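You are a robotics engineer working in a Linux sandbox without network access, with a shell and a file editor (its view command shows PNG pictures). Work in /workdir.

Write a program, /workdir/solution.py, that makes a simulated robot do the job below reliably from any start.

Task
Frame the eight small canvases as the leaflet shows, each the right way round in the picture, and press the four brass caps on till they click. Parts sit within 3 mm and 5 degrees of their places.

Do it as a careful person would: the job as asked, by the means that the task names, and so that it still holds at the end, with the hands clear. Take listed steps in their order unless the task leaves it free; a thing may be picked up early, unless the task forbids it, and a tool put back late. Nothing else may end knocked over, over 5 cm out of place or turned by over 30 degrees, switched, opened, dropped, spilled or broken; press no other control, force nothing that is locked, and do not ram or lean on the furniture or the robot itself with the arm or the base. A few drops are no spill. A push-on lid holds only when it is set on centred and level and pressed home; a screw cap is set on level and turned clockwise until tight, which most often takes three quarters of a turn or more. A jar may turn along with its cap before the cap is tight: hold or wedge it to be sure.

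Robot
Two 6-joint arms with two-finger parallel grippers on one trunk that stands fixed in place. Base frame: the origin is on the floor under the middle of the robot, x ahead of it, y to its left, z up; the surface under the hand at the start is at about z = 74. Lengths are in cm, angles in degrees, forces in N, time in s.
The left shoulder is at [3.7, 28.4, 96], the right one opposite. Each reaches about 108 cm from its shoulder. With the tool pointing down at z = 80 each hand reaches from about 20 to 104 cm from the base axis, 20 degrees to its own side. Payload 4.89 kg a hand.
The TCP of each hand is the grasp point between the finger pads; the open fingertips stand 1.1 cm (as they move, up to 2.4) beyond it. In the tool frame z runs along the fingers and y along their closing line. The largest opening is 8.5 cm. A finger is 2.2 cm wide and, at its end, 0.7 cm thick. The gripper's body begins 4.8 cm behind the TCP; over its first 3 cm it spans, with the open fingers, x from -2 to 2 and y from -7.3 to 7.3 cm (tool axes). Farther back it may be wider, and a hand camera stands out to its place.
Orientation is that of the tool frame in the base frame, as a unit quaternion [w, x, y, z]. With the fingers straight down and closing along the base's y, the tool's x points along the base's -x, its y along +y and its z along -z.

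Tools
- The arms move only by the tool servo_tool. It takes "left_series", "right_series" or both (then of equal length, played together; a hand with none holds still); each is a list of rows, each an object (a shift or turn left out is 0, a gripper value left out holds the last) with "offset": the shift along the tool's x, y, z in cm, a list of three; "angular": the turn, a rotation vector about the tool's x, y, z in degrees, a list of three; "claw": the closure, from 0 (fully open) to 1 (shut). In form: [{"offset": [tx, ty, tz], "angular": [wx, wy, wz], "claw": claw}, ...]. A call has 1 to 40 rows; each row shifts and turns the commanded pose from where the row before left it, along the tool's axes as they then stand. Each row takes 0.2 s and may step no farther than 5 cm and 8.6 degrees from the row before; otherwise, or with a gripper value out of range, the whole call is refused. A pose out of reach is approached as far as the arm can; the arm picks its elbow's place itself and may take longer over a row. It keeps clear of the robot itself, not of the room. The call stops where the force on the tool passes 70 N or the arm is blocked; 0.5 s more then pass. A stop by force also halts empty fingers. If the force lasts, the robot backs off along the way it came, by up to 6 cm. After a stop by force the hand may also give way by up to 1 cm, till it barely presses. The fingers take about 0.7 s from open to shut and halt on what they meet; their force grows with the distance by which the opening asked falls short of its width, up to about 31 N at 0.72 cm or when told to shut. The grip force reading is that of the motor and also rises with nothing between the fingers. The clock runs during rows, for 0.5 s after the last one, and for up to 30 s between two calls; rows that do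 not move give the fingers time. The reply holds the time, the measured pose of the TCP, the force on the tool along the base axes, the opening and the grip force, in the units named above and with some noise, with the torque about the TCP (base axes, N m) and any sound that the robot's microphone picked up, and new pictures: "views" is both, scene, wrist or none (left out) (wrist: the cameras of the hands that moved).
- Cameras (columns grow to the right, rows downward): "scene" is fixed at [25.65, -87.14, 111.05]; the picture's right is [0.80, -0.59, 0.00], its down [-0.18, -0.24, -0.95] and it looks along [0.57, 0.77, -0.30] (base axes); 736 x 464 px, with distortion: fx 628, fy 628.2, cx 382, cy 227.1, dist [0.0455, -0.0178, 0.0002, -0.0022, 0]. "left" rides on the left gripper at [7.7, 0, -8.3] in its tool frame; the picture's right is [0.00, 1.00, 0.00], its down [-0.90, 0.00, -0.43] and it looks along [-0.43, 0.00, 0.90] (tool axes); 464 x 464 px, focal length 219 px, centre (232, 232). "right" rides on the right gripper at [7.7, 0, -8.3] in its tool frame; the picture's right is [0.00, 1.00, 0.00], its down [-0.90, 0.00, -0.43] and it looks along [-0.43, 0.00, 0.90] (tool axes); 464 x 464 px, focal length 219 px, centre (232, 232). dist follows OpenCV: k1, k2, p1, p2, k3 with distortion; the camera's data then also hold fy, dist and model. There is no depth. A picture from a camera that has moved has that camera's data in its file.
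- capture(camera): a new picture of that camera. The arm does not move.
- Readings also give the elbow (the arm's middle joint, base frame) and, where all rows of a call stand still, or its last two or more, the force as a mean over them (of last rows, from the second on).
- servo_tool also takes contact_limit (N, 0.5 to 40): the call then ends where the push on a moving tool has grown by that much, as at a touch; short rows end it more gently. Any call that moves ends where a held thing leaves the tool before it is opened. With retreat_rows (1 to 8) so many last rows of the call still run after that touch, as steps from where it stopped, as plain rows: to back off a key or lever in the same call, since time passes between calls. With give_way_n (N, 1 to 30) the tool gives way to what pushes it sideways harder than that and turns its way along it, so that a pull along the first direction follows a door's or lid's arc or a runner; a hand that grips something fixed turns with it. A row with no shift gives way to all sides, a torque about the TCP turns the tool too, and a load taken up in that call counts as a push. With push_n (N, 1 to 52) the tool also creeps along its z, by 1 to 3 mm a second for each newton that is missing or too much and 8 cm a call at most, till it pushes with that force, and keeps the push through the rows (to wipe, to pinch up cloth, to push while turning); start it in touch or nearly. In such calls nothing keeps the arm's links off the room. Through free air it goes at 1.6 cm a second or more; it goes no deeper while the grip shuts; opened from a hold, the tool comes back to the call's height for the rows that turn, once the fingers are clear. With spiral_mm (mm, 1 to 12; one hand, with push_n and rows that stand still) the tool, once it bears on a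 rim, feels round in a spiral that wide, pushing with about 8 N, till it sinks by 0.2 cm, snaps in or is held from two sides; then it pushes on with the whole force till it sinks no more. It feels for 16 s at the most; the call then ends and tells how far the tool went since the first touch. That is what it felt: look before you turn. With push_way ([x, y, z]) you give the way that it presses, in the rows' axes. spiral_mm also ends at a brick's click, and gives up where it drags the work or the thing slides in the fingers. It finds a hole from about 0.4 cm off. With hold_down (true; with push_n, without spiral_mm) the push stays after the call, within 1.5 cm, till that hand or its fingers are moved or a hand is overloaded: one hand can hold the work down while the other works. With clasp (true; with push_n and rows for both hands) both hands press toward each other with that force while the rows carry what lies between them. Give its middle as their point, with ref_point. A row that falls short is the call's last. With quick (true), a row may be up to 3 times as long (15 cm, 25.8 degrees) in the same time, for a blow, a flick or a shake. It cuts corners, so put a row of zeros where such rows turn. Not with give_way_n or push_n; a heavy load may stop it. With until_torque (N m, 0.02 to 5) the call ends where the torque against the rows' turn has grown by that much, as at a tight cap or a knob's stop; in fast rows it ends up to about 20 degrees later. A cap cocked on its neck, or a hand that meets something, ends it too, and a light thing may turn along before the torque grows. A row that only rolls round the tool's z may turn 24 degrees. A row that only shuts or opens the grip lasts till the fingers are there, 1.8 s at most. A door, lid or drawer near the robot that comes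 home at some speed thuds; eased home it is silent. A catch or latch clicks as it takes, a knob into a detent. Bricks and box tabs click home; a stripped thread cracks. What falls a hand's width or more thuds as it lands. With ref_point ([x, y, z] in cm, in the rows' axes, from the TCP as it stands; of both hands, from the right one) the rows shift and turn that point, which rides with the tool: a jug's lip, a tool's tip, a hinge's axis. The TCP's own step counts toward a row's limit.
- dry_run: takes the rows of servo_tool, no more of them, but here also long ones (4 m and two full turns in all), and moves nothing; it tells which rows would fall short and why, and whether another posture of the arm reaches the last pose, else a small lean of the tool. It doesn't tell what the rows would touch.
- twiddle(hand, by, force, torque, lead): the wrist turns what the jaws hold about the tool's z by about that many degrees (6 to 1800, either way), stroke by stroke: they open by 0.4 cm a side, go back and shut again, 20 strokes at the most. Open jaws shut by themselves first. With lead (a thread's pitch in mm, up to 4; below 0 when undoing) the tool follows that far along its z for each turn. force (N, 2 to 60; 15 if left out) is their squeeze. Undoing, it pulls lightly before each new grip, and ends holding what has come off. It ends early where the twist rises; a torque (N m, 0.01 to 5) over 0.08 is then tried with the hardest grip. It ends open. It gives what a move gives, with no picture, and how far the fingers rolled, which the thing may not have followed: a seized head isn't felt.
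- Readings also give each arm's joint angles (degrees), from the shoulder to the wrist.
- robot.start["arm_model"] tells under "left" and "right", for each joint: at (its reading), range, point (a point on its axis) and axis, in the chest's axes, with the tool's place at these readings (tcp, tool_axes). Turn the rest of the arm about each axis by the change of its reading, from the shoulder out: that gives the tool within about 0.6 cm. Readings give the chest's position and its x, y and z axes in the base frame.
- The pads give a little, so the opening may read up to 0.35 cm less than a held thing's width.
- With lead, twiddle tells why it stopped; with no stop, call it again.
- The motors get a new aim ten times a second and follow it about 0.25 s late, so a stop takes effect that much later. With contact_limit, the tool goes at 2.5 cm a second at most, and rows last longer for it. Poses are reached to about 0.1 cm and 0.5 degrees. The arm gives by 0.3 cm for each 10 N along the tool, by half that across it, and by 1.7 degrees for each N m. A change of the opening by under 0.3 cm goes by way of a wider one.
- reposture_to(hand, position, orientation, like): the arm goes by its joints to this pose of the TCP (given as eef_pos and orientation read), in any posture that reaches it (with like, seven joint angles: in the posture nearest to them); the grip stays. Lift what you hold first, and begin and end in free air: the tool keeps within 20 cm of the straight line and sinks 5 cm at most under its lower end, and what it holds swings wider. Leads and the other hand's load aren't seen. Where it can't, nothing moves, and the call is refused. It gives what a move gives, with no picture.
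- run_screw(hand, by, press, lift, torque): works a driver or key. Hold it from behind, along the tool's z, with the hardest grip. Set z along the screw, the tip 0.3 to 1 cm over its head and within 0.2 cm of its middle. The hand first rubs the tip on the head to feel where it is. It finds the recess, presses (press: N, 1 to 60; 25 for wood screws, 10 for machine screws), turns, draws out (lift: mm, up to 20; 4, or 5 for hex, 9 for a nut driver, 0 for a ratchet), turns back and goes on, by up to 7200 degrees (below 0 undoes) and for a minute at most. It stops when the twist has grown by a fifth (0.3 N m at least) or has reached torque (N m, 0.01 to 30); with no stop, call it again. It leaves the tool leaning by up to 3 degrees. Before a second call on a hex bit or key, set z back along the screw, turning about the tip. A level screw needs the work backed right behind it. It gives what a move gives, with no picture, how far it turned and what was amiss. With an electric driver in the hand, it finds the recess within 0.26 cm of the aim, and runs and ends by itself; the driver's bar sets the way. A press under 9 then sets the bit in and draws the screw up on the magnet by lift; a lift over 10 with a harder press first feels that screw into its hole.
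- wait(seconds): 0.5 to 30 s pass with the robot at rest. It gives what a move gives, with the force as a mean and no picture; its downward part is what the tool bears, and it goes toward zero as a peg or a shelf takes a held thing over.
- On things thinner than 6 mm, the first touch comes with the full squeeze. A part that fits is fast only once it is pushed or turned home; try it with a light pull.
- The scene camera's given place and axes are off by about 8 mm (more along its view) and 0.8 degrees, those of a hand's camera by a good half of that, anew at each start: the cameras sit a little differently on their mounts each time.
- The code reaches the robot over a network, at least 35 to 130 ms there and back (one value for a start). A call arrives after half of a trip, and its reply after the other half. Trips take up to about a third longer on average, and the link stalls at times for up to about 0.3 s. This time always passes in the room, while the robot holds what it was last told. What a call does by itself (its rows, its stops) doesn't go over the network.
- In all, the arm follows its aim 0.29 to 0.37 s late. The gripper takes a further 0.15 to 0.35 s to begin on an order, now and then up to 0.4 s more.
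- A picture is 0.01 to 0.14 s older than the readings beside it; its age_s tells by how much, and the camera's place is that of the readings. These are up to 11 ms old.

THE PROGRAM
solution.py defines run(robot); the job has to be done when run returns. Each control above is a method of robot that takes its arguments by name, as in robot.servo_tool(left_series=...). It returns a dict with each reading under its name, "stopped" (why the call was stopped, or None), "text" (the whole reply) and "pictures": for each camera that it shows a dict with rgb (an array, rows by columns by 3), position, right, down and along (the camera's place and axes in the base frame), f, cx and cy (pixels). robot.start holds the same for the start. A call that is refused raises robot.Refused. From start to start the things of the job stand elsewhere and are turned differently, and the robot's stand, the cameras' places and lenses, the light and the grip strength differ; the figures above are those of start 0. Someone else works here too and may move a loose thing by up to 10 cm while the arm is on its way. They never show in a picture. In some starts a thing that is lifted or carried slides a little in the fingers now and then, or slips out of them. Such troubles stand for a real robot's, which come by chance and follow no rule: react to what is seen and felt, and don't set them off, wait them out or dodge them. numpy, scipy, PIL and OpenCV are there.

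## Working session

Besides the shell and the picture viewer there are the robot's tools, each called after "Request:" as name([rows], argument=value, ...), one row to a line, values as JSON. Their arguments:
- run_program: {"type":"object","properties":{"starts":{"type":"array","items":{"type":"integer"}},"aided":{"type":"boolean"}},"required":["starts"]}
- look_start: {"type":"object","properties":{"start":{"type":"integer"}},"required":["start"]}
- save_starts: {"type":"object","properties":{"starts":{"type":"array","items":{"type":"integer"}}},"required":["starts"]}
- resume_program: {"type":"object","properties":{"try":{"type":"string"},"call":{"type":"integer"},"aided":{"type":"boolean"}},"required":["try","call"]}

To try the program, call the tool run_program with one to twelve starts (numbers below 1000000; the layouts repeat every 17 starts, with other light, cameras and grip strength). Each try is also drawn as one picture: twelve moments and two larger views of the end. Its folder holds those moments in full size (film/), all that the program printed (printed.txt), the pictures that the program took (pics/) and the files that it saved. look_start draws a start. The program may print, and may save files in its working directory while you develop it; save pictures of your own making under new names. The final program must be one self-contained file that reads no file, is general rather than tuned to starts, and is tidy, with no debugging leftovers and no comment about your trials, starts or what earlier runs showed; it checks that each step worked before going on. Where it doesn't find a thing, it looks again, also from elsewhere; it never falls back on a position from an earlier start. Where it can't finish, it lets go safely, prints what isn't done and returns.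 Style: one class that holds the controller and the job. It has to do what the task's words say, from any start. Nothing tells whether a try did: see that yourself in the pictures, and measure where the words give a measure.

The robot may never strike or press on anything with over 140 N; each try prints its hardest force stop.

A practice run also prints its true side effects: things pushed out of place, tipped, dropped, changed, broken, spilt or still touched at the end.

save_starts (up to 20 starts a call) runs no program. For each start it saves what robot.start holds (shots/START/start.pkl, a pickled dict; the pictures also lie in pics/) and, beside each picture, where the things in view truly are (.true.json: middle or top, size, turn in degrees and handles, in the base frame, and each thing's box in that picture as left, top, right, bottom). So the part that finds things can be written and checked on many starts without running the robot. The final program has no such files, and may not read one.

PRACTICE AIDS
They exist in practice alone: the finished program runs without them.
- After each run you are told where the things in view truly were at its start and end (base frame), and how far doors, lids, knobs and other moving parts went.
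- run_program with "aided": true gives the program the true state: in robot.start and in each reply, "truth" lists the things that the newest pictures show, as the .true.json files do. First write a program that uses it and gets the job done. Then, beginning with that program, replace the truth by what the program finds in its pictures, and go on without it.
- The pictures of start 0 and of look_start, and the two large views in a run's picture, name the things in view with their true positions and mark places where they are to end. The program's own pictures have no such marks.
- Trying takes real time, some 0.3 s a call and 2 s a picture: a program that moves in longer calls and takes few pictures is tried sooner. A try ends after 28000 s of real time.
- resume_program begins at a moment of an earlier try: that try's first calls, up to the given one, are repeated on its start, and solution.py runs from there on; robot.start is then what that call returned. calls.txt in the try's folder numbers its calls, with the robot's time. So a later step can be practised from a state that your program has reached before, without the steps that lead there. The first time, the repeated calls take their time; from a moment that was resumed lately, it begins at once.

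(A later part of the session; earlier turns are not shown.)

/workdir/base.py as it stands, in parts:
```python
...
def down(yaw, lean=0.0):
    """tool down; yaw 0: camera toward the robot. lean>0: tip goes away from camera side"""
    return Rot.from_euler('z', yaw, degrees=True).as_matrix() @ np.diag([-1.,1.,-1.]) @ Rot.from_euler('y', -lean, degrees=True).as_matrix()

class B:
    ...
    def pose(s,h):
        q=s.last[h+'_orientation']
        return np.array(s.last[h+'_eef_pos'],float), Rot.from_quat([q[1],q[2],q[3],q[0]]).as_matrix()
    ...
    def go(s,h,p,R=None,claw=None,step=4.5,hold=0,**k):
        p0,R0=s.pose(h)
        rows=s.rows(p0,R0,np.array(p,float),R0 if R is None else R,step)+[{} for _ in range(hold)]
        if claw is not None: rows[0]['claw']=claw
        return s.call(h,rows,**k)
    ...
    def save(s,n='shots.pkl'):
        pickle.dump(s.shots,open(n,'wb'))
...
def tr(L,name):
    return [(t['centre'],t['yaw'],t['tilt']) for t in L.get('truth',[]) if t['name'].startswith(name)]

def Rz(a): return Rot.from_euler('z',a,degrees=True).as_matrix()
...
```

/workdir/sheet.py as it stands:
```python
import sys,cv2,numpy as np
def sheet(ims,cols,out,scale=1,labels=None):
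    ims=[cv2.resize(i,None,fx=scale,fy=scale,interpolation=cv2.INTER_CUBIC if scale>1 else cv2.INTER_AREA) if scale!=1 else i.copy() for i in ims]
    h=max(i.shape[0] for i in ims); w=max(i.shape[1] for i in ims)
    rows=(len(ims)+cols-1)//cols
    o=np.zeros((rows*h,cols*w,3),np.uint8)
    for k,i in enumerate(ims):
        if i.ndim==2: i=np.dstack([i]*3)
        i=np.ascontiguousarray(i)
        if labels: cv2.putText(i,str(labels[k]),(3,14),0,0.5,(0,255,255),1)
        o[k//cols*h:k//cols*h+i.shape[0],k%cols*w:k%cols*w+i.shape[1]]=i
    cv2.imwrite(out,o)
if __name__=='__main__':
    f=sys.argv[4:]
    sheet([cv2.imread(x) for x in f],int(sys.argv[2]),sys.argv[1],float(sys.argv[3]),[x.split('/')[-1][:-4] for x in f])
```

View /workdir/v/a.png

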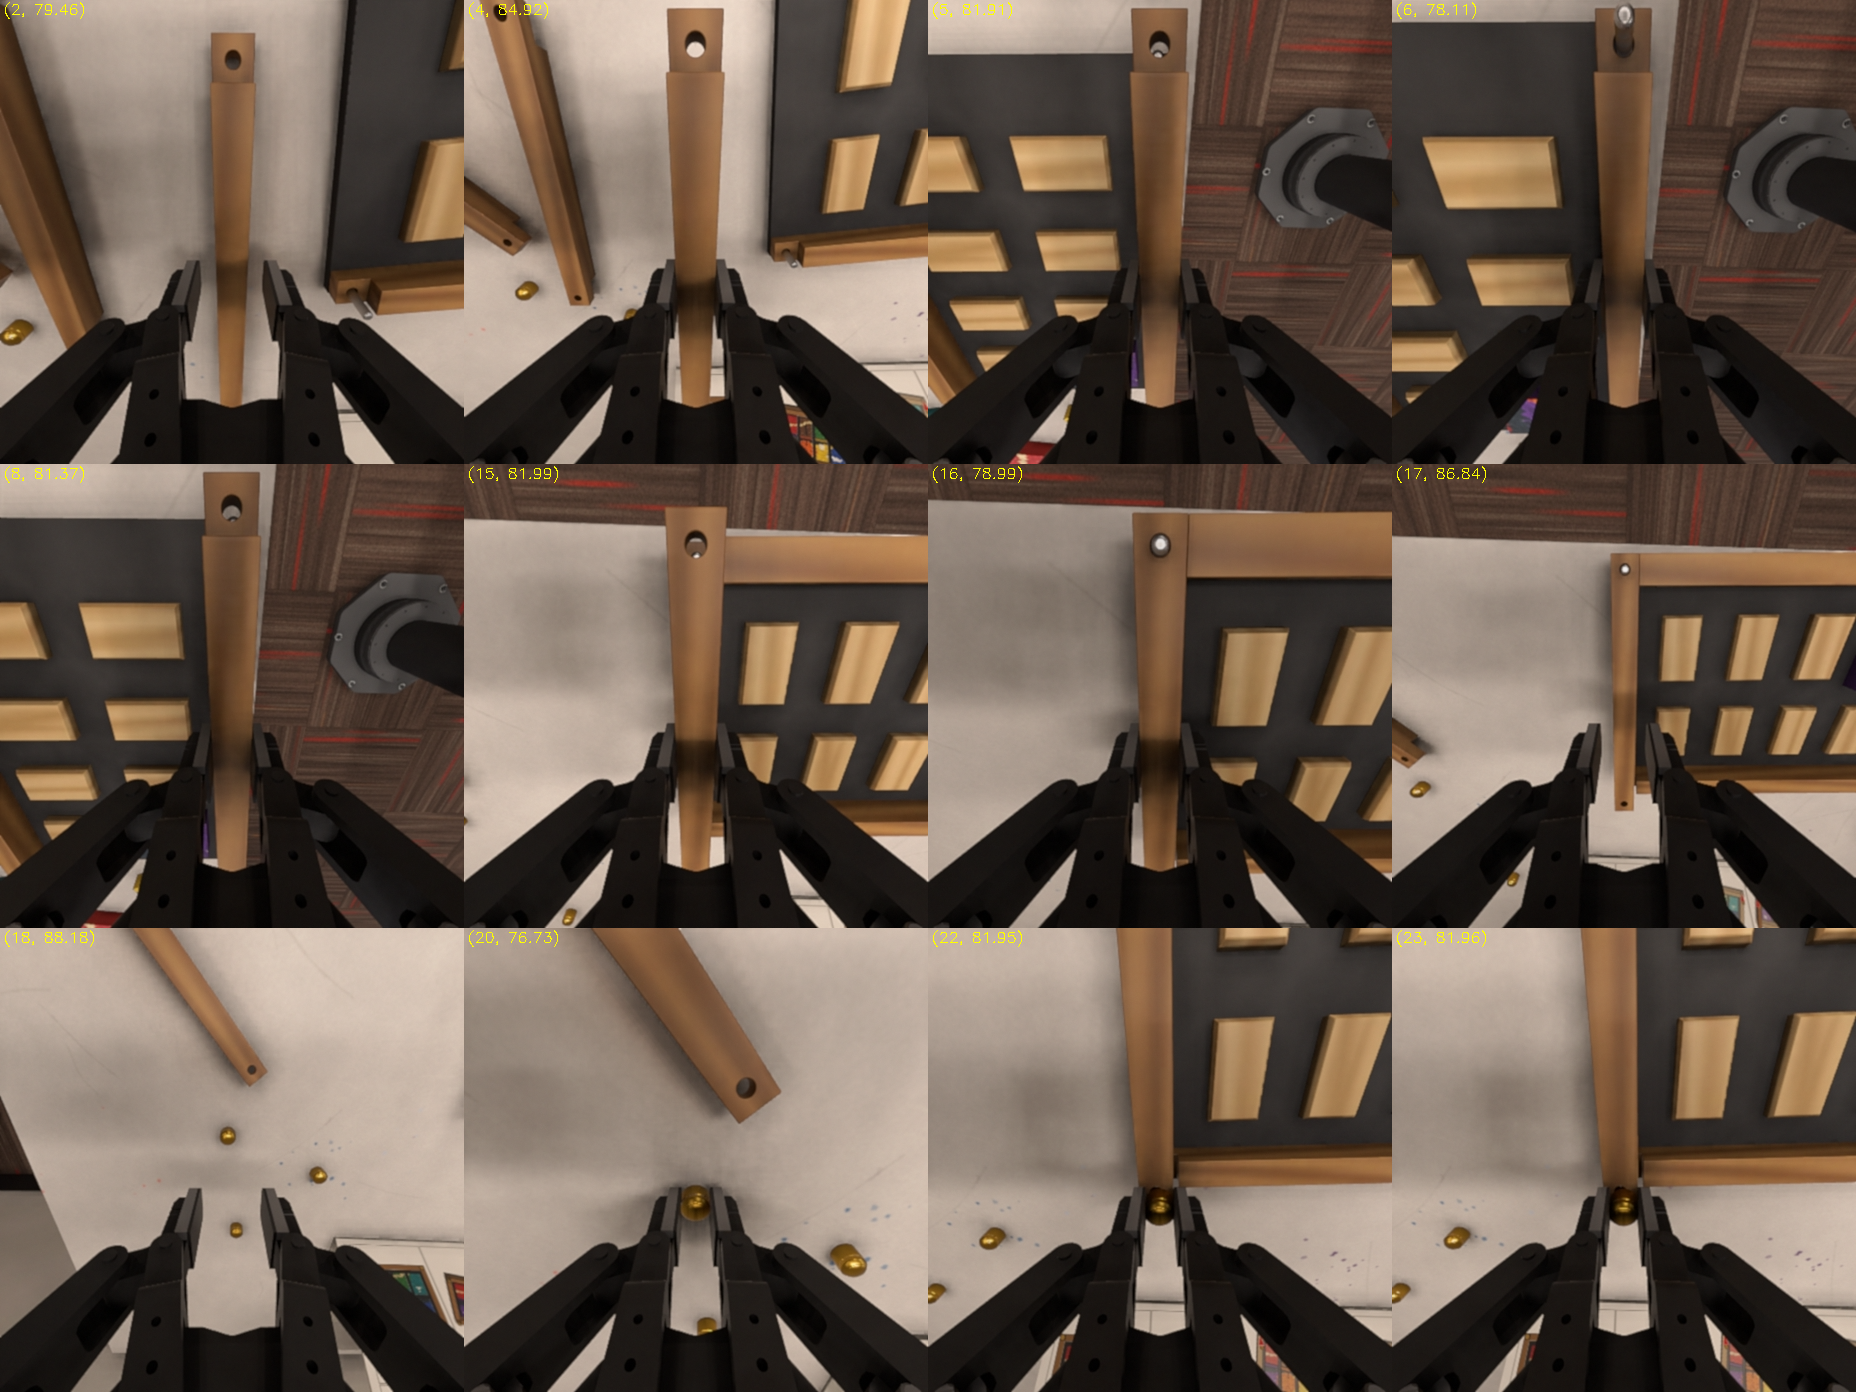

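```bash
cd /workdir; python3 -c "
import pickle,numpy as np
from sheet import sheet
ims=[];lab=[]
for i in range(17):
    d=pickle.load(open(f'shots/{i}/start.pkl','rb'))
    for c in ('right','left'):
        ims.append(d['pictures'][c]['rgb'][120:400,:,::-1]); lab.append(f'{i}{c[0]}')
k=[2,3,6,7,8,9,10,11,14,15,16,17,18,19,20,21,28,29,32,33]
sheet([ims[i] for i in k],4,'v/a.png',1,[lab[i] for i in k])
"
```

```text
(no output)
```

View /workdir/v/a.png

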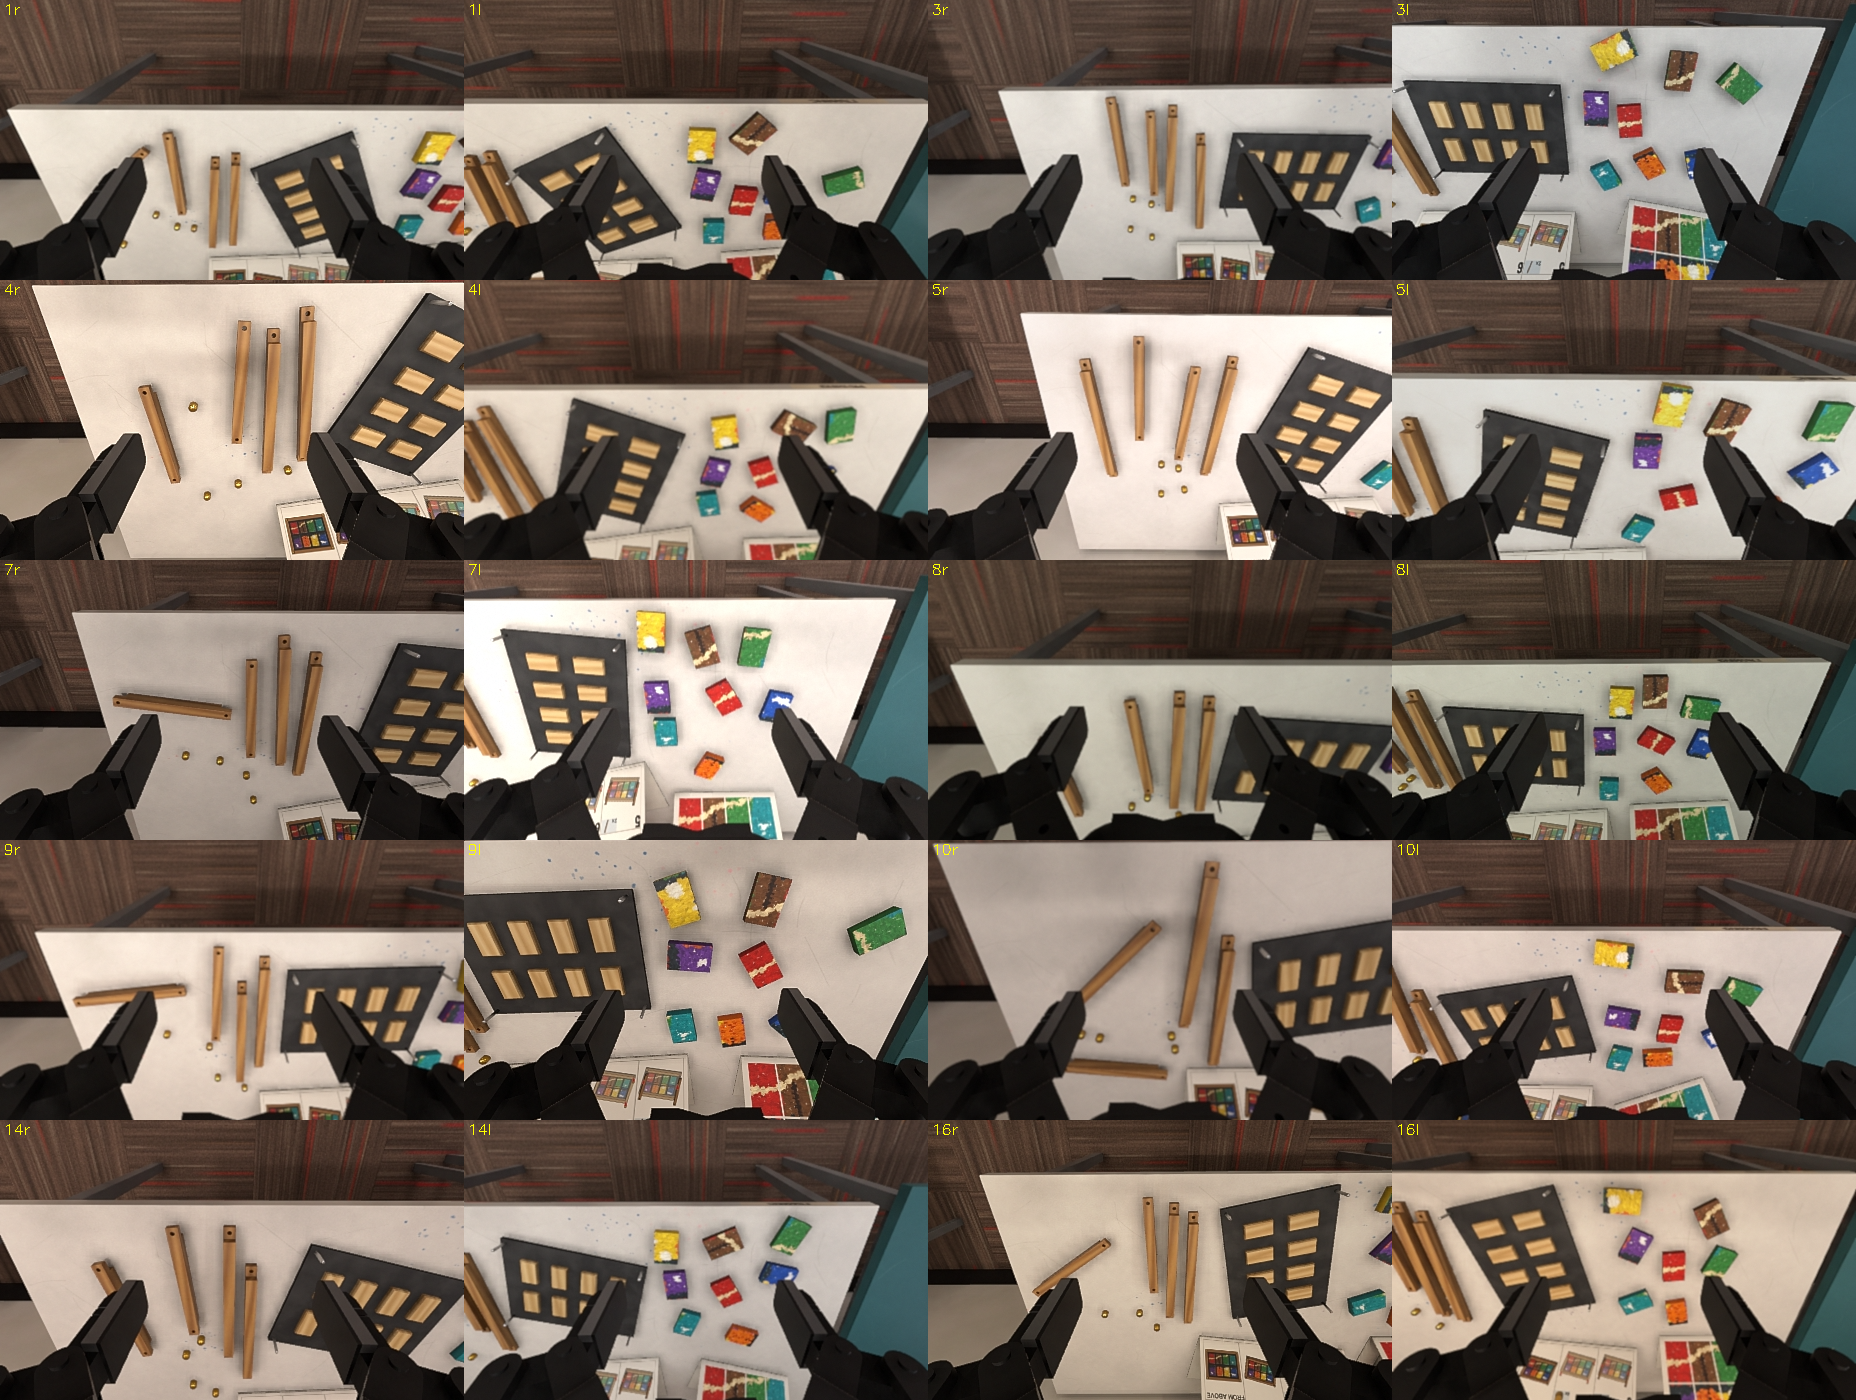

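```bash
cd /workdir; cat > solution.py <<'EOF'
import sys; sys.path.insert(0,'/workdir')
from base import *
def run(robot):
    b=B(robot)
    W=dict(views='wrist',hold=2)
    C=np.array(tr(robot.start,'back')[0][0])*[1,1,0]
    for h,s in (('left',1),('right',-1)):
        b.go(h,[66,s*45,100],down(0))
    for h,s in (('left',1),('right',-1)):
        for y in (48,20):
            y=s*y+(5 if s>0 else 0)
            b.go(h,[70,y,100],down(0),**W)
            b.go(h,[82,y,100],down(0,20),**W)
        b.go(h,[70,C[1],100],down(0),**W)
        for yaw,lean,d,hh in ((0,0,3,26),(0,15,9,17),(s*60,-15,1,20),(s*120,-25,0,22),(s*150,-25,0,15),(s*60,0,2,18),(-s*30,0,2,18),(-s*70,10,4,22),(0,-20,-1,24)):
            R=down(yaw,lean)
            cam=C+[0,0,75+hh]+Rz(yaw)@[-d,0,0]
            p=cam-R@[7.7,0,-8.3]
            if p[2]<82: p[2]=82
            b.go(h,p,R,**W)
            print(h,yaw,lean,np.round(p-b.pose(h)[0],1))
        if h=='right' and abs(C[1]+1.7)<.1:
            b.go(h,[92,-18,88],down(0,38),**W); b.go(h,[92,-4,90],down(0,38),**W)
            b.go(h,[97,-14,98],down(0,38),**W);b.go(h,[95,0,98],down(0,38),**W)
        b.go(h,[66,s*45,100],down(0))
    b.save()
EOF
```

```text
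(no output)
```

Request:
run_program(starts=[0,1,3,4,5,7,8,9,10,11,14,15], aided=true)

```text
start 0: the program ran to its end; ended at 84 s after 36 calls; force stops 0; side effects: none; picture: runs/008_start0/film.png
truly, at the start (base frame, cm): backing board middle [81.3, -1.7, 76.2], turned -88.0 degrees; blue mini canvas middle [76.7, 50.5, 74.8], turned -102.0 degrees; yellow mini canvas middle [70.0, 21.1, 74.8], turned -154.0 degrees; orange mini canvas middle [92.0, 33.7, 74.8], turned 83.0 degrees; purple mini canvas middle [82.1, 18.7, 74.8], turned 86.0 degrees; teal mini canvas middle [93.6, 23.0, 74.8], turned -74.0 degrees; green mini canvas middle [66.3, 50.7, 74.8], turned -116.0 degrees; brown mini canvas middle [77.9, 41.0, 74.8], turned -63.0 degrees; red mini canvas middle [81.2, 30.7, 74.8], turned -99.0 degrees; long frame rail middle [82.0, -22.1, 75.2], turned 2.0 degrees; long frame rail middle [80.8, -28.0, 75.2], turned -1.0 degrees; short frame rail middle [77.5, -35.0, 75.2], turned -5.0 degrees; short frame rail middle [73.4, -46.7, 75.2], turned -141.0 degrees; corner cap middle [92.7, -31.9, 74.8], turned -74.0 degrees; corner cap middle [88.1, -42.2, 74.8], turned -53.0 degrees; corner cap middle [109.0, -34.3, 74.8], turned 73.0 degrees
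truly, at the end (base frame, cm): backing board middle [81.3, -1.7, 76.2], turned -88.0 degrees; blue mini canvas middle [76.7, 50.5, 74.8], turned -102.0 degrees; yellow mini canvas middle [70.0, 21.1, 74.8], turned -154.0 degrees; orange mini canvas middle [92.0, 33.7, 74.8], turned 83.0 degrees; purple mini canvas middle [82.1, 18.7, 74.8], turned 86.0 degrees; teal mini canvas middle [93.6, 23.0, 74.8], turned -74.0 degrees; green mini canvas middle [66.3, 50.7, 74.8], turned -116.0 degrees; brown mini canvas middle [77.9, 41.0, 74.8], turned -63.0 degrees; red mini canvas middle [81.2, 30.7, 74.8], turned -99.0 degrees; long frame rail middle [82.0, -22.1, 75.2], turned 2.0 degrees; long frame rail middle [80.8, -28.0, 75.2], turned -1.0 degrees; short frame rail middle [77.5, -35.0, 75.2], turned -5.0 degrees; short frame rail middle [73.4, -46.7, 75.2], turned -141.0 degrees; corner cap middle [92.7, -31.9, 74.8], turned -74.0 degrees; corner cap middle [88.1, -42.2, 74.8], turned -53.0 degrees; corner cap middle [109.0, -34.3, 74.8], turned 73.0 degrees
16s [84.52 -1.85 93.35] F[0.8 -0.9 -0.6] T[-0.03 -0.04 -0.02] gap8.53 g0.0 left hand out of reach, approached as far as the arm can: ro
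left 0 0 [ 1.5  0.2 -0.6]
left 0 15 [ 0.  -0.1 -0.1]
left 60 -15 [0.2 0.  0.2]
left 120 -25 [-0.  0. -0.]
left 150 -25 [-0. -0.  0.]
left 60 0 [-0.1  0.  -0.1]
32s [85.76 -3.5 84.72] F[-0.1 0.4 -0.2] T[-0.01 0.01 -0.01] gap8.53 g0.0 left hand out of reach, approached as far as the arm can: ro
left -30 0 [ 0.5 -1.  -0. ]
left -70 10 [-0. -0.  0.]
36s [83.93 -4.99 89.61] F[-0.4 0.2 -0.2] T[0.04 -0.02 0.01] gap8.53 g0.0 left hand out of reach, approached as far as the arm can: ro
left 0 -20 [ 2.8  3.3 -1. ]
right 0 0 [-0.   0.3  0.1]
right 0 15 [-0.   0.1  0.1]
right -60 -15 [ 0.1 -0.1  0. ]
right -120 -25 [ 0.  -0.1 -0. ]
right -150 -25 [-0.   0.1 -0. ]
right -60 0 [ 0.  -0.1  0.1]
right 30 0 [ 0.  -0.  -0.1]
right 70 10 [-0.  0.  0.]
72s [84.45 1.0 89.53] F[-0.1 0.5 -0.2] T[-0.01 -0.02 0.0] gap8.52 g0.0 right hand out of reach, approached as far as the arm can: r
right 0 -20 [ 2.2 -2.7 -1. ]

start 1: the program ran to its end; ended at 75 s after 32 calls; force stops 0; side effects: none; picture: runs/008_start1/film.png
truly, at the start (base frame, cm): backing board middle [84.2, -4.0, 76.2], turned -154.0 degrees; blue mini canvas middle [80.8, 34.4, 74.8], turned -95.0 degrees; yellow mini canvas middle [69.5, 17.5, 74.8], turned 87.0 degrees; orange mini canvas middle [92.7, 35.4, 74.8], turned -88.0 degrees; purple mini canvas middle [79.5, 18.5, 74.8], turned 78.0 degrees; teal mini canvas middle [94.3, 20.7, 74.8], turned -89.0 degrees; green mini canvas middle [78.6, 47.6, 74.8], turned -159.0 degrees; brown mini canvas middle [66.8, 27.1, 74.8], turned 49.0 degrees; red mini canvas middle [84.1, 26.9, 74.8], turned -97.0 degrees; long frame rail middle [86.4, -24.6, 75.2], turned -1.0 degrees; long frame rail middle [87.5, -29.7, 75.2], turned -3.0 degrees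; short frame rail middle [76.7, -37.7, 75.2], turned 2.0 degrees; short frame rail middle [77.2, -51.5, 75.2], turned -47.0 degrees; corner cap middle [95.2, -35.1, 74.8], turned -80.0 degrees; corner cap middle [90.2, -44.4, 74.8], turned 52.0 degrees; corner cap middle [94.6, -39.5, 74.8], turned -7.0 degrees
truly, at the end (base frame, cm): backing board middle [84.2, -4.0, 76.2], turned -154.0 degrees; blue mini canvas middle [80.8, 34.4, 74.8], turned -95.0 degrees; yellow mini canvas middle [69.5, 17.5, 74.8], turned 87.0 degrees; orange mini canvas middle [92.7, 35.4, 74.8], turned -88.0 degrees; purple mini canvas middle [79.5, 18.5, 74.8], turned 78.0 degrees; teal mini canvas middle [94.3, 20.7, 74.8], turned -89.0 degrees; green mini canvas middle [78.6, 47.6, 74.8], turned -159.0 degrees; brown mini canvas middle [66.8, 27.1, 74.8], turned 49.0 degrees; red mini canvas middle [84.1, 26.9, 74.8], turned -97.0 degrees; long frame rail middle [86.4, -24.6, 75.2], turned -1.0 degrees; long frame rail middle [87.5, -29.7, 75.2], turned -3.0 degrees; short frame rail middle [76.7, -37.7, 75.2], turned 2.0 degrees; short frame rail middle [77.2, -51.5, 75.2], turned -47.0 degrees; corner cap middle [95.2, -35.1, 74.8], turned -80.0 degrees; corner cap middle [90.2, -44.4, 74.8], turned 52.0 degrees; corner cap middle [94.6, -39.5, 74.8], turned -7.0 degrees
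16s [83.07 -3.59 94.75] F[-0.7 0.3 0.6] T[0.0 0.01 0.0] gap8.53 g0.0 left hand out of reach, approached as far as the arm can: ro
left 0 0 [ 5.8 -0.4 -2. ]
left 0 15 [ 0.2  0.1 -0.2]
left 60 -15 [-0.1  0.1  0.1]
left 120 -25 [-0. -0. -0.]
left 150 -25 [-0. -0.  0.]
left 60 0 [0.1 0.  0. ]
31s [87.29 -0.61 84.68] F[-0.2 -0.4 1.0] T[0.01 -0.01 0.04] gap8.53 g0.1 left hand out of reach, approached as far as the arm can: ro
left -30 0 [ 1.8 -6.2  0. ]
34s [85.78 -8.31 89.89] F[0.4 -0.2 -0.9] T[0.02 0.0 0.03] gap8.53 g0.1 left hand out of reach, approached as far as the arm can: ro
left -70 10 [ 0.1 -0.4  0.3]
36s [85.77 -8.15 89.85] F[0.0 0.1 0.0] T[0.0 0.01 0.0] gap8.53 g0.0 left hand out of reach, approached as far as the arm can: ro
left 0 -20 [ 3.8  4.2 -1.3]
51s [87.49 -3.92 93.26] F[-0.1 0.5 -0.4] T[0.02 -0.02 0.02] gap8.53 g0.1 right hand out of reach, approached as far as the arm can: r
right 0 0 [ 1.4 -0.1 -0.6]
right 0 15 [ 0.1 -0.  -0. ]
right -60 -15 [ 0.   0.1 -0. ]
right -120 -25 [0. 0. 0.]
right -150 -25 [-0.1 -0.  -0. ]
right -60 0 [0.1 0.1 0.1]
67s [88.67 -2.12 84.73] F[-0.1 -0.1 0.4] T[0.03 0.01 0.0] gap8.53 g0.0 right hand out of reach, approached as far as the arm can: r
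right 30 0 [ 0.5  1.  -0. ]
right 70 10 [-0.1  0.   0. ]
71s [86.85 -0.85 89.62] F[0.2 -0.7 0.2] T[0.02 0.02 0.02] gap8.53 g0.0 right hand out of reach, approached as far as the arm can: r
right 0 -20 [ 2.7 -3.2 -1.1]

start 3: the program ran to its end; ended at 72 s after 32 calls; force stops 0; side effects: none; picture: runs/008_start3/film.png
truly, at the start (base frame, cm): backing board middle [83.0, 14.6, 76.2], turned -92.0 degrees; blue mini canvas middle [91.6, 60.9, 74.8], turned -75.0 degrees; yellow mini canvas middle [65.0, 41.3, 74.8], turned -155.0 degrees; orange mini canvas middle [91.6, 49.3, 74.8], turned -60.0 degrees; purple mini canvas middle [77.1, 37.4, 74.8], turned 88.0 degrees; teal mini canvas middle [95.3, 38.9, 74.8], turned 116.0 degrees; green mini canvas middle [71.5, 66.1, 74.8], turned -36.0 degrees; brown mini canvas middle [68.9, 54.1, 74.8], turned 85.0 degrees; red mini canvas middle [79.9, 44.5, 74.8], turned -85.0 degrees; long frame rail middle [86.6, -6.8, 75.2], turned 3.0 degrees; long frame rail middle [79.6, -14.3, 75.2], turned -1.0 degrees; short frame rail middle [76.5, -18.5, 75.2], turned 1.0 degrees; short frame rail middle [73.4, -25.9, 75.2], turned 3.0 degrees; corner cap middle [92.7, -19.2, 74.8], turned -88.0 degrees; corner cap middle [90.8, -24.0, 74.8], turned -109.0 degrees; corner cap middle [105.9, -19.3, 74.8], turned -104.0 degrees
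truly, at the end (base frame, cm): backing board middle [83.0, 14.6, 76.2], turned -92.0 degrees; blue mini canvas middle [91.6, 60.9, 74.8], turned -75.0 degrees; yellow mini canvas middle [65.0, 41.3, 74.8], turned -155.0 degrees; orange mini canvas middle [91.6, 49.3, 74.8], turned -60.0 degrees; purple mini canvas middle [77.1, 37.4, 74.8], turned 88.0 degrees; teal mini canvas middle [95.3, 38.9, 74.8], turned 116.0 degrees; green mini canvas middle [71.5, 66.1, 74.8], turned -36.0 degrees; brown mini canvas middle [68.9, 54.1, 74.8], turned 85.0 degrees; red mini canvas middle [79.9, 44.5, 74.8], turned -85.0 degrees; long frame rail middle [86.6, -6.8, 75.2], turned 3.0 degrees; long frame rail middle [79.6, -14.3, 75.2], turned -1.0 degrees; short frame rail middle [76.5, -18.5, 75.2], turned 1.0 degrees; short frame rail middle [73.4, -25.9, 75.2], turned 3.0 degrees; corner cap middle [92.7, -19.2, 74.8], turned -88.0 degrees; corner cap middle [90.8, -24.0, 74.8], turned -109.0 degrees; corner cap middle [105.9, -19.3, 74.8], turned -104.0 degrees
left 0 0 [ 0.2 -0.1 -0. ]
left 0 15 [ 0.1 -0.   0.1]
left 60 -15 [ 0.   0.1 -0.2]
left 120 -25 [ 0.  -0.1  0. ]
left 150 -25 [0.1 0.  0.1]
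left 60 0 [-0.   0.  -0.1]
left -30 0 [-0.1 -0.1 -0. ]
left -70 10 [-0.  -0.   0.1]
38s [87.05 12.92 89.07] F[-0.1 0.1 0.5] T[-0.03 0.02 0.02] gap8.51 g0.1 left hand out of reach, approached as far as the arm can: ro
left 0 -20 [ 1.3  1.7 -0.5]
53s [73.59 14.86 98.4] F[0.2 0.8 0.4] T[0.0 0.0 0.03] gap8.51 g0.0 right hand out of reach, approached as far as the arm can: r
right 0 0 [14.1 -0.3 -5.7]
right 0 15 [ 0.1  0.  -0. ]
56s [83.6 14.17 85.87] F[0.5 0.1 0.5] T[0.0 0.0 0.02] gap8.51 g0.0 right hand out of reach, approached as far as the arm can: r
right -60 -15 [ 1.5 -3.3 -0.9]
right -120 -25 [ 0.2 -0.   0.1]
62s [80.19 12.71 82.36] F[-0.6 -0.1 -0.5] T[0.0 0.01 -0.01] gap8.51 g0.1 right hand out of reach, approached as far as the arm can: r
right -150 -25 [-0.2  0.2 -0.4]
65s [84.33 10.36 84.07] F[0.5 -0.1 0.5] T[0.02 0.02 -0.01] gap8.51 g0.1 right hand out of reach, approached as far as the arm can: r
right -60 0 [ 1.5 -0.7  0.6]
66s [84.28 10.57 84.11] F[-0.1 0.5 -0.1] T[-0.01 0.01 0.01] gap8.51 g0.0 right hand out of reach, approached as far as the arm can: r
right 30 0 [3.7 6.9 0.6]
68s [84.11 11.29 84.72] F[-0.1 0.3 0.1] T[0.0 0.03 0.01] gap8.51 g0.0 right hand out of reach, approached as far as the arm can: r
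right 70 10 [0.6 8.  5.4]
68s [84.11 11.27 84.74] F[0.3 -0.2 -0.2] T[-0.03 0.01 0.02] gap8.51 g0.1 right hand out of reach, approached as far as the arm can: r
right 0 -20 [4.3 3.3 3.8]

start 4: the program ran to its end; ended at 75 s after 32 calls; force stops 0; side effects: none; picture: runs/008_start4/film.png
truly, at the start (base frame, cm): backing board middle [80.9, 4.7, 76.2], turned -22.0 degrees; blue mini canvas middle [81.8, 50.5, 74.8], turned 166.0 degrees; yellow mini canvas middle [70.3, 29.2, 74.8], turned 99.0 degrees; orange mini canvas middle [93.9, 38.6, 74.8], turned -38.0 degrees; purple mini canvas middle [81.3, 27.5, 74.8], turned 75.0 degrees; teal mini canvas middle [91.7, 26.2, 74.8], turned -80.0 degrees; green mini canvas middle [68.8, 52.4, 74.8], turned 101.0 degrees; brown mini canvas middle [69.0, 43.0, 74.8], turned -27.0 degrees; red mini canvas middle [81.4, 38.5, 74.8], turned -67.0 degrees; long frame rail middle [79.5, -16.6, 75.2], turned 6.0 degrees; long frame rail middle [82.9, -22.7, 75.2], turned 1.0 degrees; short frame rail middle [77.6, -28.4, 75.2], turned -3.0 degrees; short frame rail middle [88.4, -43.7, 75.2], turned -173.0 degrees; corner cap middle [97.9, -17.6, 74.8], turned -50.0 degrees; corner cap middle [81.8, -37.1, 74.8], turned 62.0 degrees; corner cap middle [102.0, -28.5, 74.8], turned 111.0 degrees
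truly, at the end (base frame, cm): backing board middle [80.9, 4.7, 76.2], turned -22.0 degrees; blue mini canvas middle [81.8, 50.5, 74.8], turned 166.0 degrees; yellow mini canvas middle [70.3, 29.2, 74.8], turned 99.0 degrees; orange mini canvas middle [93.9, 38.6, 74.8], turned -38.0 degrees; purple mini canvas middle [81.3, 27.5, 74.8], turned 75.0 degrees; teal mini canvas middle [91.7, 26.2, 74.8], turned -80.0 degrees; green mini canvas middle [68.8, 52.4, 74.8], turned 101.0 degrees; brown mini canvas middle [69.0, 43.0, 74.8], turned -27.0 degrees; red mini canvas middle [81.4, 38.5, 74.8], turned -67.0 degrees; long frame rail middle [79.5, -16.6, 75.2], turned 6.0 degrees; long frame rail middle [82.9, -22.7, 75.2], turned 1.0 degrees; short frame rail middle [77.6, -28.4, 75.2], turned -3.0 degrees; short frame rail middle [88.4, -43.7, 75.2], turned -173.0 degrees; corner cap middle [97.9, -17.6, 74.8], turned -50.0 degrees; corner cap middle [81.8, -37.1, 74.8], turned 62.0 degrees; corner cap middle [102.0, -28.5, 74.8], turned 111.0 degrees
left 0 0 [ 0.  -0.2  0.1]
left 0 15 [ 0.1  0.  -0.1]
left 60 -15 [ 0.  -0.   0.1]
left 120 -25 [ 0.  -0.   0.1]
left 150 -25 [ 0.  0. -0.]
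left 60 0 [-0.1 -0.   0. ]
left -30 0 [-0.  0.  0.]
left -70 10 [-0.  0.  0.]
36s [84.41 2.45 89.27] F[0.2 0.8 -0.3] T[0.03 0.03 0.01] gap8.52 g0.1 left hand out of reach, approached as far as the arm can: ro
left 0 -20 [ 1.9  2.2 -0.7]
52s [82.59 4.6 93.9] F[0.1 0.6 -0.3] T[-0.01 -0.02 0.02] gap8.51 g0.0 right hand out of reach, approached as far as the arm can: r
right 0 0 [ 3.   0.1 -1.2]
right 0 15 [ 0.  -0.1 -0.1]
right -60 -15 [0. 0. 0.]
right -120 -25 [ 0.1 -0.   0.1]
right -150 -25 [ 0.  -0.  -0.1]
right -60 0 [-0.   0.1  0.1]
67s [84.95 4.9 84.67] F[-1.0 -0.1 -0.7] T[0.0 0.01 0.02] gap8.51 g0.1 right hand out of reach, approached as far as the arm can: r
right 30 0 [0.9 2.6 0. ]
right 70 10 [-0.  0. -0.]
71s [83.21 8.33 89.76] F[0.1 1.1 -0.4] T[0.0 -0.02 -0.01] gap8.51 g0.2 right hand out of reach, approached as far as the arm can: r
right 0 -20 [ 3.1 -3.6 -1.2]

start 5: the program ran to its end; ended at 73 s after 32 calls; force stops 0; side effects: none; picture: runs/008_start5/film.png
truly, at the start (base frame, cm): backing board middle [84.5, -4.5, 76.2], turned -17.0 degrees; blue mini canvas middle [80.1, 51.5, 74.8], turned 46.0 degrees; yellow mini canvas middle [65.3, 21.8, 74.8], turned -99.0 degrees; orange mini canvas middle [90.9, 44.0, 74.8], turned 65.0 degrees; purple mini canvas middle [75.4, 18.0, 74.8], turned -92.0 degrees; teal mini canvas middle [99.0, 16.9, 74.8], turned -116.0 degrees; green mini canvas middle [68.4, 49.6, 74.8], turned 87.0 degrees; brown mini canvas middle [68.4, 31.8, 74.8], turned 73.0 degrees; red mini canvas middle [88.1, 25.4, 74.8], turned 17.0 degrees; long frame rail middle [84.6, -52.6, 75.2], turned -174.0 degrees; long frame rail middle [83.8, -26.7, 75.2], turned -5.0 degrees; short frame rail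 middle [81.7, -33.7, 75.2], turned -6.0 degrees; short frame rail middle [76.1, -43.7, 75.2], turned -1.0 degrees; corner cap middle [96.1, -38.9, 74.8], turned -122.0 degrees; corner cap middle [97.4, -34.6, 74.8], turned -68.0 degrees; corner cap middle [104.8, -32.7, 74.8], turned 104.0 degrees
truly, at the end (base frame, cm): backing board middle [84.5, -4.5, 76.2], turned -17.0 degrees; blue mini canvas middle [80.1, 51.5, 74.8], turned 46.0 degrees; yellow mini canvas middle [65.3, 21.8, 74.8], turned -99.0 degrees; orange mini canvas middle [90.9, 44.0, 74.8], turned 65.0 degrees; purple mini canvas middle [75.4, 18.0, 74.8], turned -92.0 degrees; teal mini canvas middle [99.0, 16.9, 74.8], turned -116.0 degrees; green mini canvas middle [68.4, 49.6, 74.8], turned 87.0 degrees; brown mini canvas middle [68.4, 31.8, 74.8], turned 73.0 degrees; red mini canvas middle [88.1, 25.4, 74.8], turned 17.0 degrees; long frame rail middle [84.6, -52.6, 75.2], turned -174.0 degrees; long frame rail middle [83.8, -26.7, 75.2], turned -5.0 degrees; short frame rail middle [81.7, -33.7, 75.2], turned -6.0 degrees; short frame rail middle [76.1, -43.7, 75.2], turned -1.0 degrees; corner cap middle [96.1, -38.9, 74.8], turned -122.0 degrees; corner cap middle [97.4, -34.6, 74.8], turned -68.0 degrees; corner cap middle [104.8, -32.7, 74.8], turned 104.0 degrees
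16s [82.35 -4.4 95.17] F[-0.5 0.5 -0.6] T[-0.04 -0.04 -0.01] gap8.53 g0.1 left hand out of reach, approached as far as the arm can: ro
left 0 0 [ 6.9 -0.1 -2.5]
left 0 15 [ 0.2 -0.1  0.1]
left 60 -15 [ 0.  -0.1 -0.2]
left 120 -25 [-0.2  0.2  0. ]
left 150 -25 [-0.   0.  -0.1]
left 60 0 [ 0.1 -0.   0.1]
30s [87.34 -0.42 84.55] F[0.4 -0.3 -0.4] T[0.01 0.05 0.01] gap8.53 g0.0 left hand out of reach, approached as far as the arm can: ro
left -30 0 [ 2.1 -6.9  0.2]
34s [86.31 -7.64 89.18] F[-0.3 0.2 0.2] T[-0.01 0.04 0.02] gap8.53 g0.1 left hand out of reach, approached as far as the arm can: ro
left -70 10 [-0.1 -1.6  1. ]
35s [86.25 -7.57 89.16] F[0.1 -0.3 0.6] T[0.03 0.03 0.04] gap8.53 g0.1 left hand out of reach, approached as far as the arm can: ro
left 0 -20 [ 3.6  3.1 -0.6]
50s [87.63 -4.29 93.37] F[-0.2 0.6 0.5] T[-0.01 0.02 0.0] gap8.51 g0.0 right hand out of reach, approached as far as the arm can: r
right 0 0 [ 1.6 -0.2 -0.7]
right 0 15 [-0.  0. -0.]
right -60 -15 [-0.   0.1  0. ]
right -120 -25 [ 0.   0.  -0.1]
right -150 -25 [-0.1 -0.   0.1]
right -60 0 [ 0.  -0.  -0.1]
66s [89.06 -2.71 84.58] F[-0.3 0.0 0.1] T[-0.02 0.01 -0.01] gap8.51 g0.1 right hand out of reach, approached as far as the arm can: r
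right 30 0 [0.4 1.1 0.1]
right 70 10 [ 0.   0.1 -0. ]
70s [87.11 -1.26 89.59] F[0.6 0.4 0.1] T[0.0 -0.02 -0.01] gap8.51 g0.0 right hand out of reach, approached as far as the arm can: r
right 0 -20 [ 2.8 -3.2 -1. ]

start 7: the program ran to its end; ended at 68 s after 32 calls; force stops 0; side effects: none; picture: runs/008_start7/film.png
truly, at the start (base frame, cm): backing board middle [82.5, 12.1, 76.2], turned 174.0 degrees; blue mini canvas middle [83.7, 56.3, 74.8], turned 78.0 degrees; yellow mini canvas middle [66.7, 30.3, 74.8], turned 86.0 degrees; orange mini canvas middle [102.1, 41.9, 74.8], turned -116.0 degrees; purple mini canvas middle [81.2, 30.3, 74.8], turned 91.0 degrees; teal mini canvas middle [90.7, 31.5, 74.8], turned -89.0 degrees; green mini canvas middle [69.8, 49.9, 74.8], turned -96.0 degrees; brown mini canvas middle [69.7, 40.0, 74.8], turned 107.0 degrees; red mini canvas middle [81.2, 44.8, 74.8], turned 122.0 degrees; long frame rail middle [83.2, -12.1, 75.2], turned 1.0 degrees; long frame rail middle [80.0, -17.3, 75.2], turned 4.0 degrees; short frame rail middle [80.3, -23.6, 75.2], turned 2.0 degrees; short frame rail middle [79.1, -39.0, 75.2], turned -98.0 degrees; corner cap middle [99.3, -23.9, 74.8], turned -106.0 degrees; corner cap middle [93.1, -38.0, 74.8], turned 131.0 degrees; corner cap middle [94.6, -30.2, 74.8], turned -153.0 degrees
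truly, at the end (base frame, cm): backing board middle [82.5, 12.1, 76.2], turned 174.0 degrees; blue mini canvas middle [83.7, 56.3, 74.8], turned 78.0 degrees; yellow mini canvas middle [66.7, 30.3, 74.8], turned 86.0 degrees; orange mini canvas middle [102.1, 41.9, 74.8], turned -116.0 degrees; purple mini canvas middle [81.2, 30.3, 74.8], turned 91.0 degrees; teal mini canvas middle [90.7, 31.5, 74.8], turned -89.0 degrees; green mini canvas middle [69.8, 49.9, 74.8], turned -96.0 degrees; brown mini canvas middle [69.7, 40.0, 74.8], turned 107.0 degrees; red mini canvas middle [81.2, 44.8, 74.8], turned 122.0 degrees; long frame rail middle [83.2, -12.1, 75.2], turned 1.0 degrees; long frame rail middle [80.0, -17.3, 75.2], turned 4.0 degrees; short frame rail middle [80.3, -23.6, 75.2], turned 2.0 degrees; short frame rail middle [79.1, -39.0, 75.2], turned -98.0 degrees; corner cap middle [99.3, -23.9, 74.8], turned -106.0 degrees; corner cap middle [93.1, -38.0, 74.8], turned 131.0 degrees; corner cap middle [94.6, -30.2, 74.8], turned -153.0 degrees
left 0 0 [ 0.  -0.1 -0.1]
left 0 15 [-0.1  0.   0.1]
left 60 -15 [ 0.  -0.2 -0.1]
left 120 -25 [ 0.1 -0.1  0.1]
left 150 -25 [-0.1 -0.1 -0. ]
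left 60 0 [-0.   0.2  0. ]
left -30 0 [ 0.1 -0.1 -0. ]
left -70 10 [ 0.1 -0.1  0. ]
35s [86.39 10.46 89.02] F[0.5 -0.3 -0.4] T[0.0 0.0 0.01] gap8.5 g0.1 left hand out of reach, approached as far as the arm can: ro
left 0 -20 [ 1.5  1.6 -0.5]
49s [76.21 12.25 97.14] F[0.2 0.2 -0.1] T[0.03 -0.02 0.0] gap8.51 g0.0 right hand out of reach, approached as far as the arm can: r
right 0 0 [11.  -0.2 -4.4]
right 0 15 [ 0.2  0.1 -0.2]
52s [83.61 10.24 85.48] F[-0.1 0.8 -0.1] T[0.0 0.0 -0.01] gap8.51 g0.0 right hand out of reach, approached as far as the arm can: r
right -60 -15 [ 1.  -1.9 -0.5]
right -120 -25 [-0.1 -0.   0. ]
right -150 -25 [-0.2  0.2 -0. ]
61s [84.47 7.32 84.37] F[-0.1 0.0 -0.3] T[0.01 -0.01 0.02] gap8.51 g0.1 right hand out of reach, approached as far as the arm can: r
right -60 0 [ 0.9 -0.2  0.3]
62s [84.4 7.5 84.34] F[0.4 0.6 -0.6] T[0.01 0.01 -0.03] gap8.51 g0.0 right hand out of reach, approached as far as the arm can: r
right 30 0 [3.  7.4 0.4]
63s [84.08 9.85 85.87] F[0.4 0.0 -0.6] T[-0.04 -0.03 0.02] gap8.51 g0.1 right hand out of reach, approached as far as the arm can: r
right 70 10 [0.1 7.  4.3]
64s [84.08 9.86 85.9] F[-0.4 -0.1 0.5] T[-0.01 -0.01 -0.01] gap8.51 g0.0 right hand out of reach, approached as far as the arm can: r
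right 0 -20 [3.8 2.2 2.7]

start 8: the program ran to its end; ended at 75 s after 32 calls; force stops 0; side effects: none; picture: runs/008_start8/film.png
truly, at the start (base frame, cm): backing board middle [83.3, -2.2, 76.2], turned -94.0 degrees; blue mini canvas middle [81.6, 41.7, 74.8], turned 75.0 degrees; yellow mini canvas middle [69.8, 22.5, 74.8], turned 86.0 degrees; orange mini canvas middle [94.2, 31.5, 74.8], turned -55.0 degrees; purple mini canvas middle [80.7, 18.5, 74.8], turned 90.0 degrees; teal mini canvas middle [97.3, 18.8, 74.8], turned -93.0 degrees; green mini canvas middle [71.3, 39.6, 74.8], turned -9.0 degrees; brown mini canvas middle [67.1, 29.6, 74.8], turned 91.0 degrees; red mini canvas middle [80.4, 30.5, 74.8], turned 150.0 degrees; long frame rail middle [82.0, -21.5, 75.2], turned 1.0 degrees; long frame rail middle [81.1, -27.0, 75.2], turned 0.0 degrees; short frame rail middle [78.1, -34.0, 75.2], turned 7.0 degrees; short frame rail middle [86.1, -50.2, 75.2], turned 8.0 degrees; corner cap middle [99.7, -25.7, 74.8], turned -89.0 degrees; corner cap middle [96.3, -36.7, 74.8], turned 0.0 degrees; corner cap middle [107.2, -36.1, 74.8], turned -180.0 degrees
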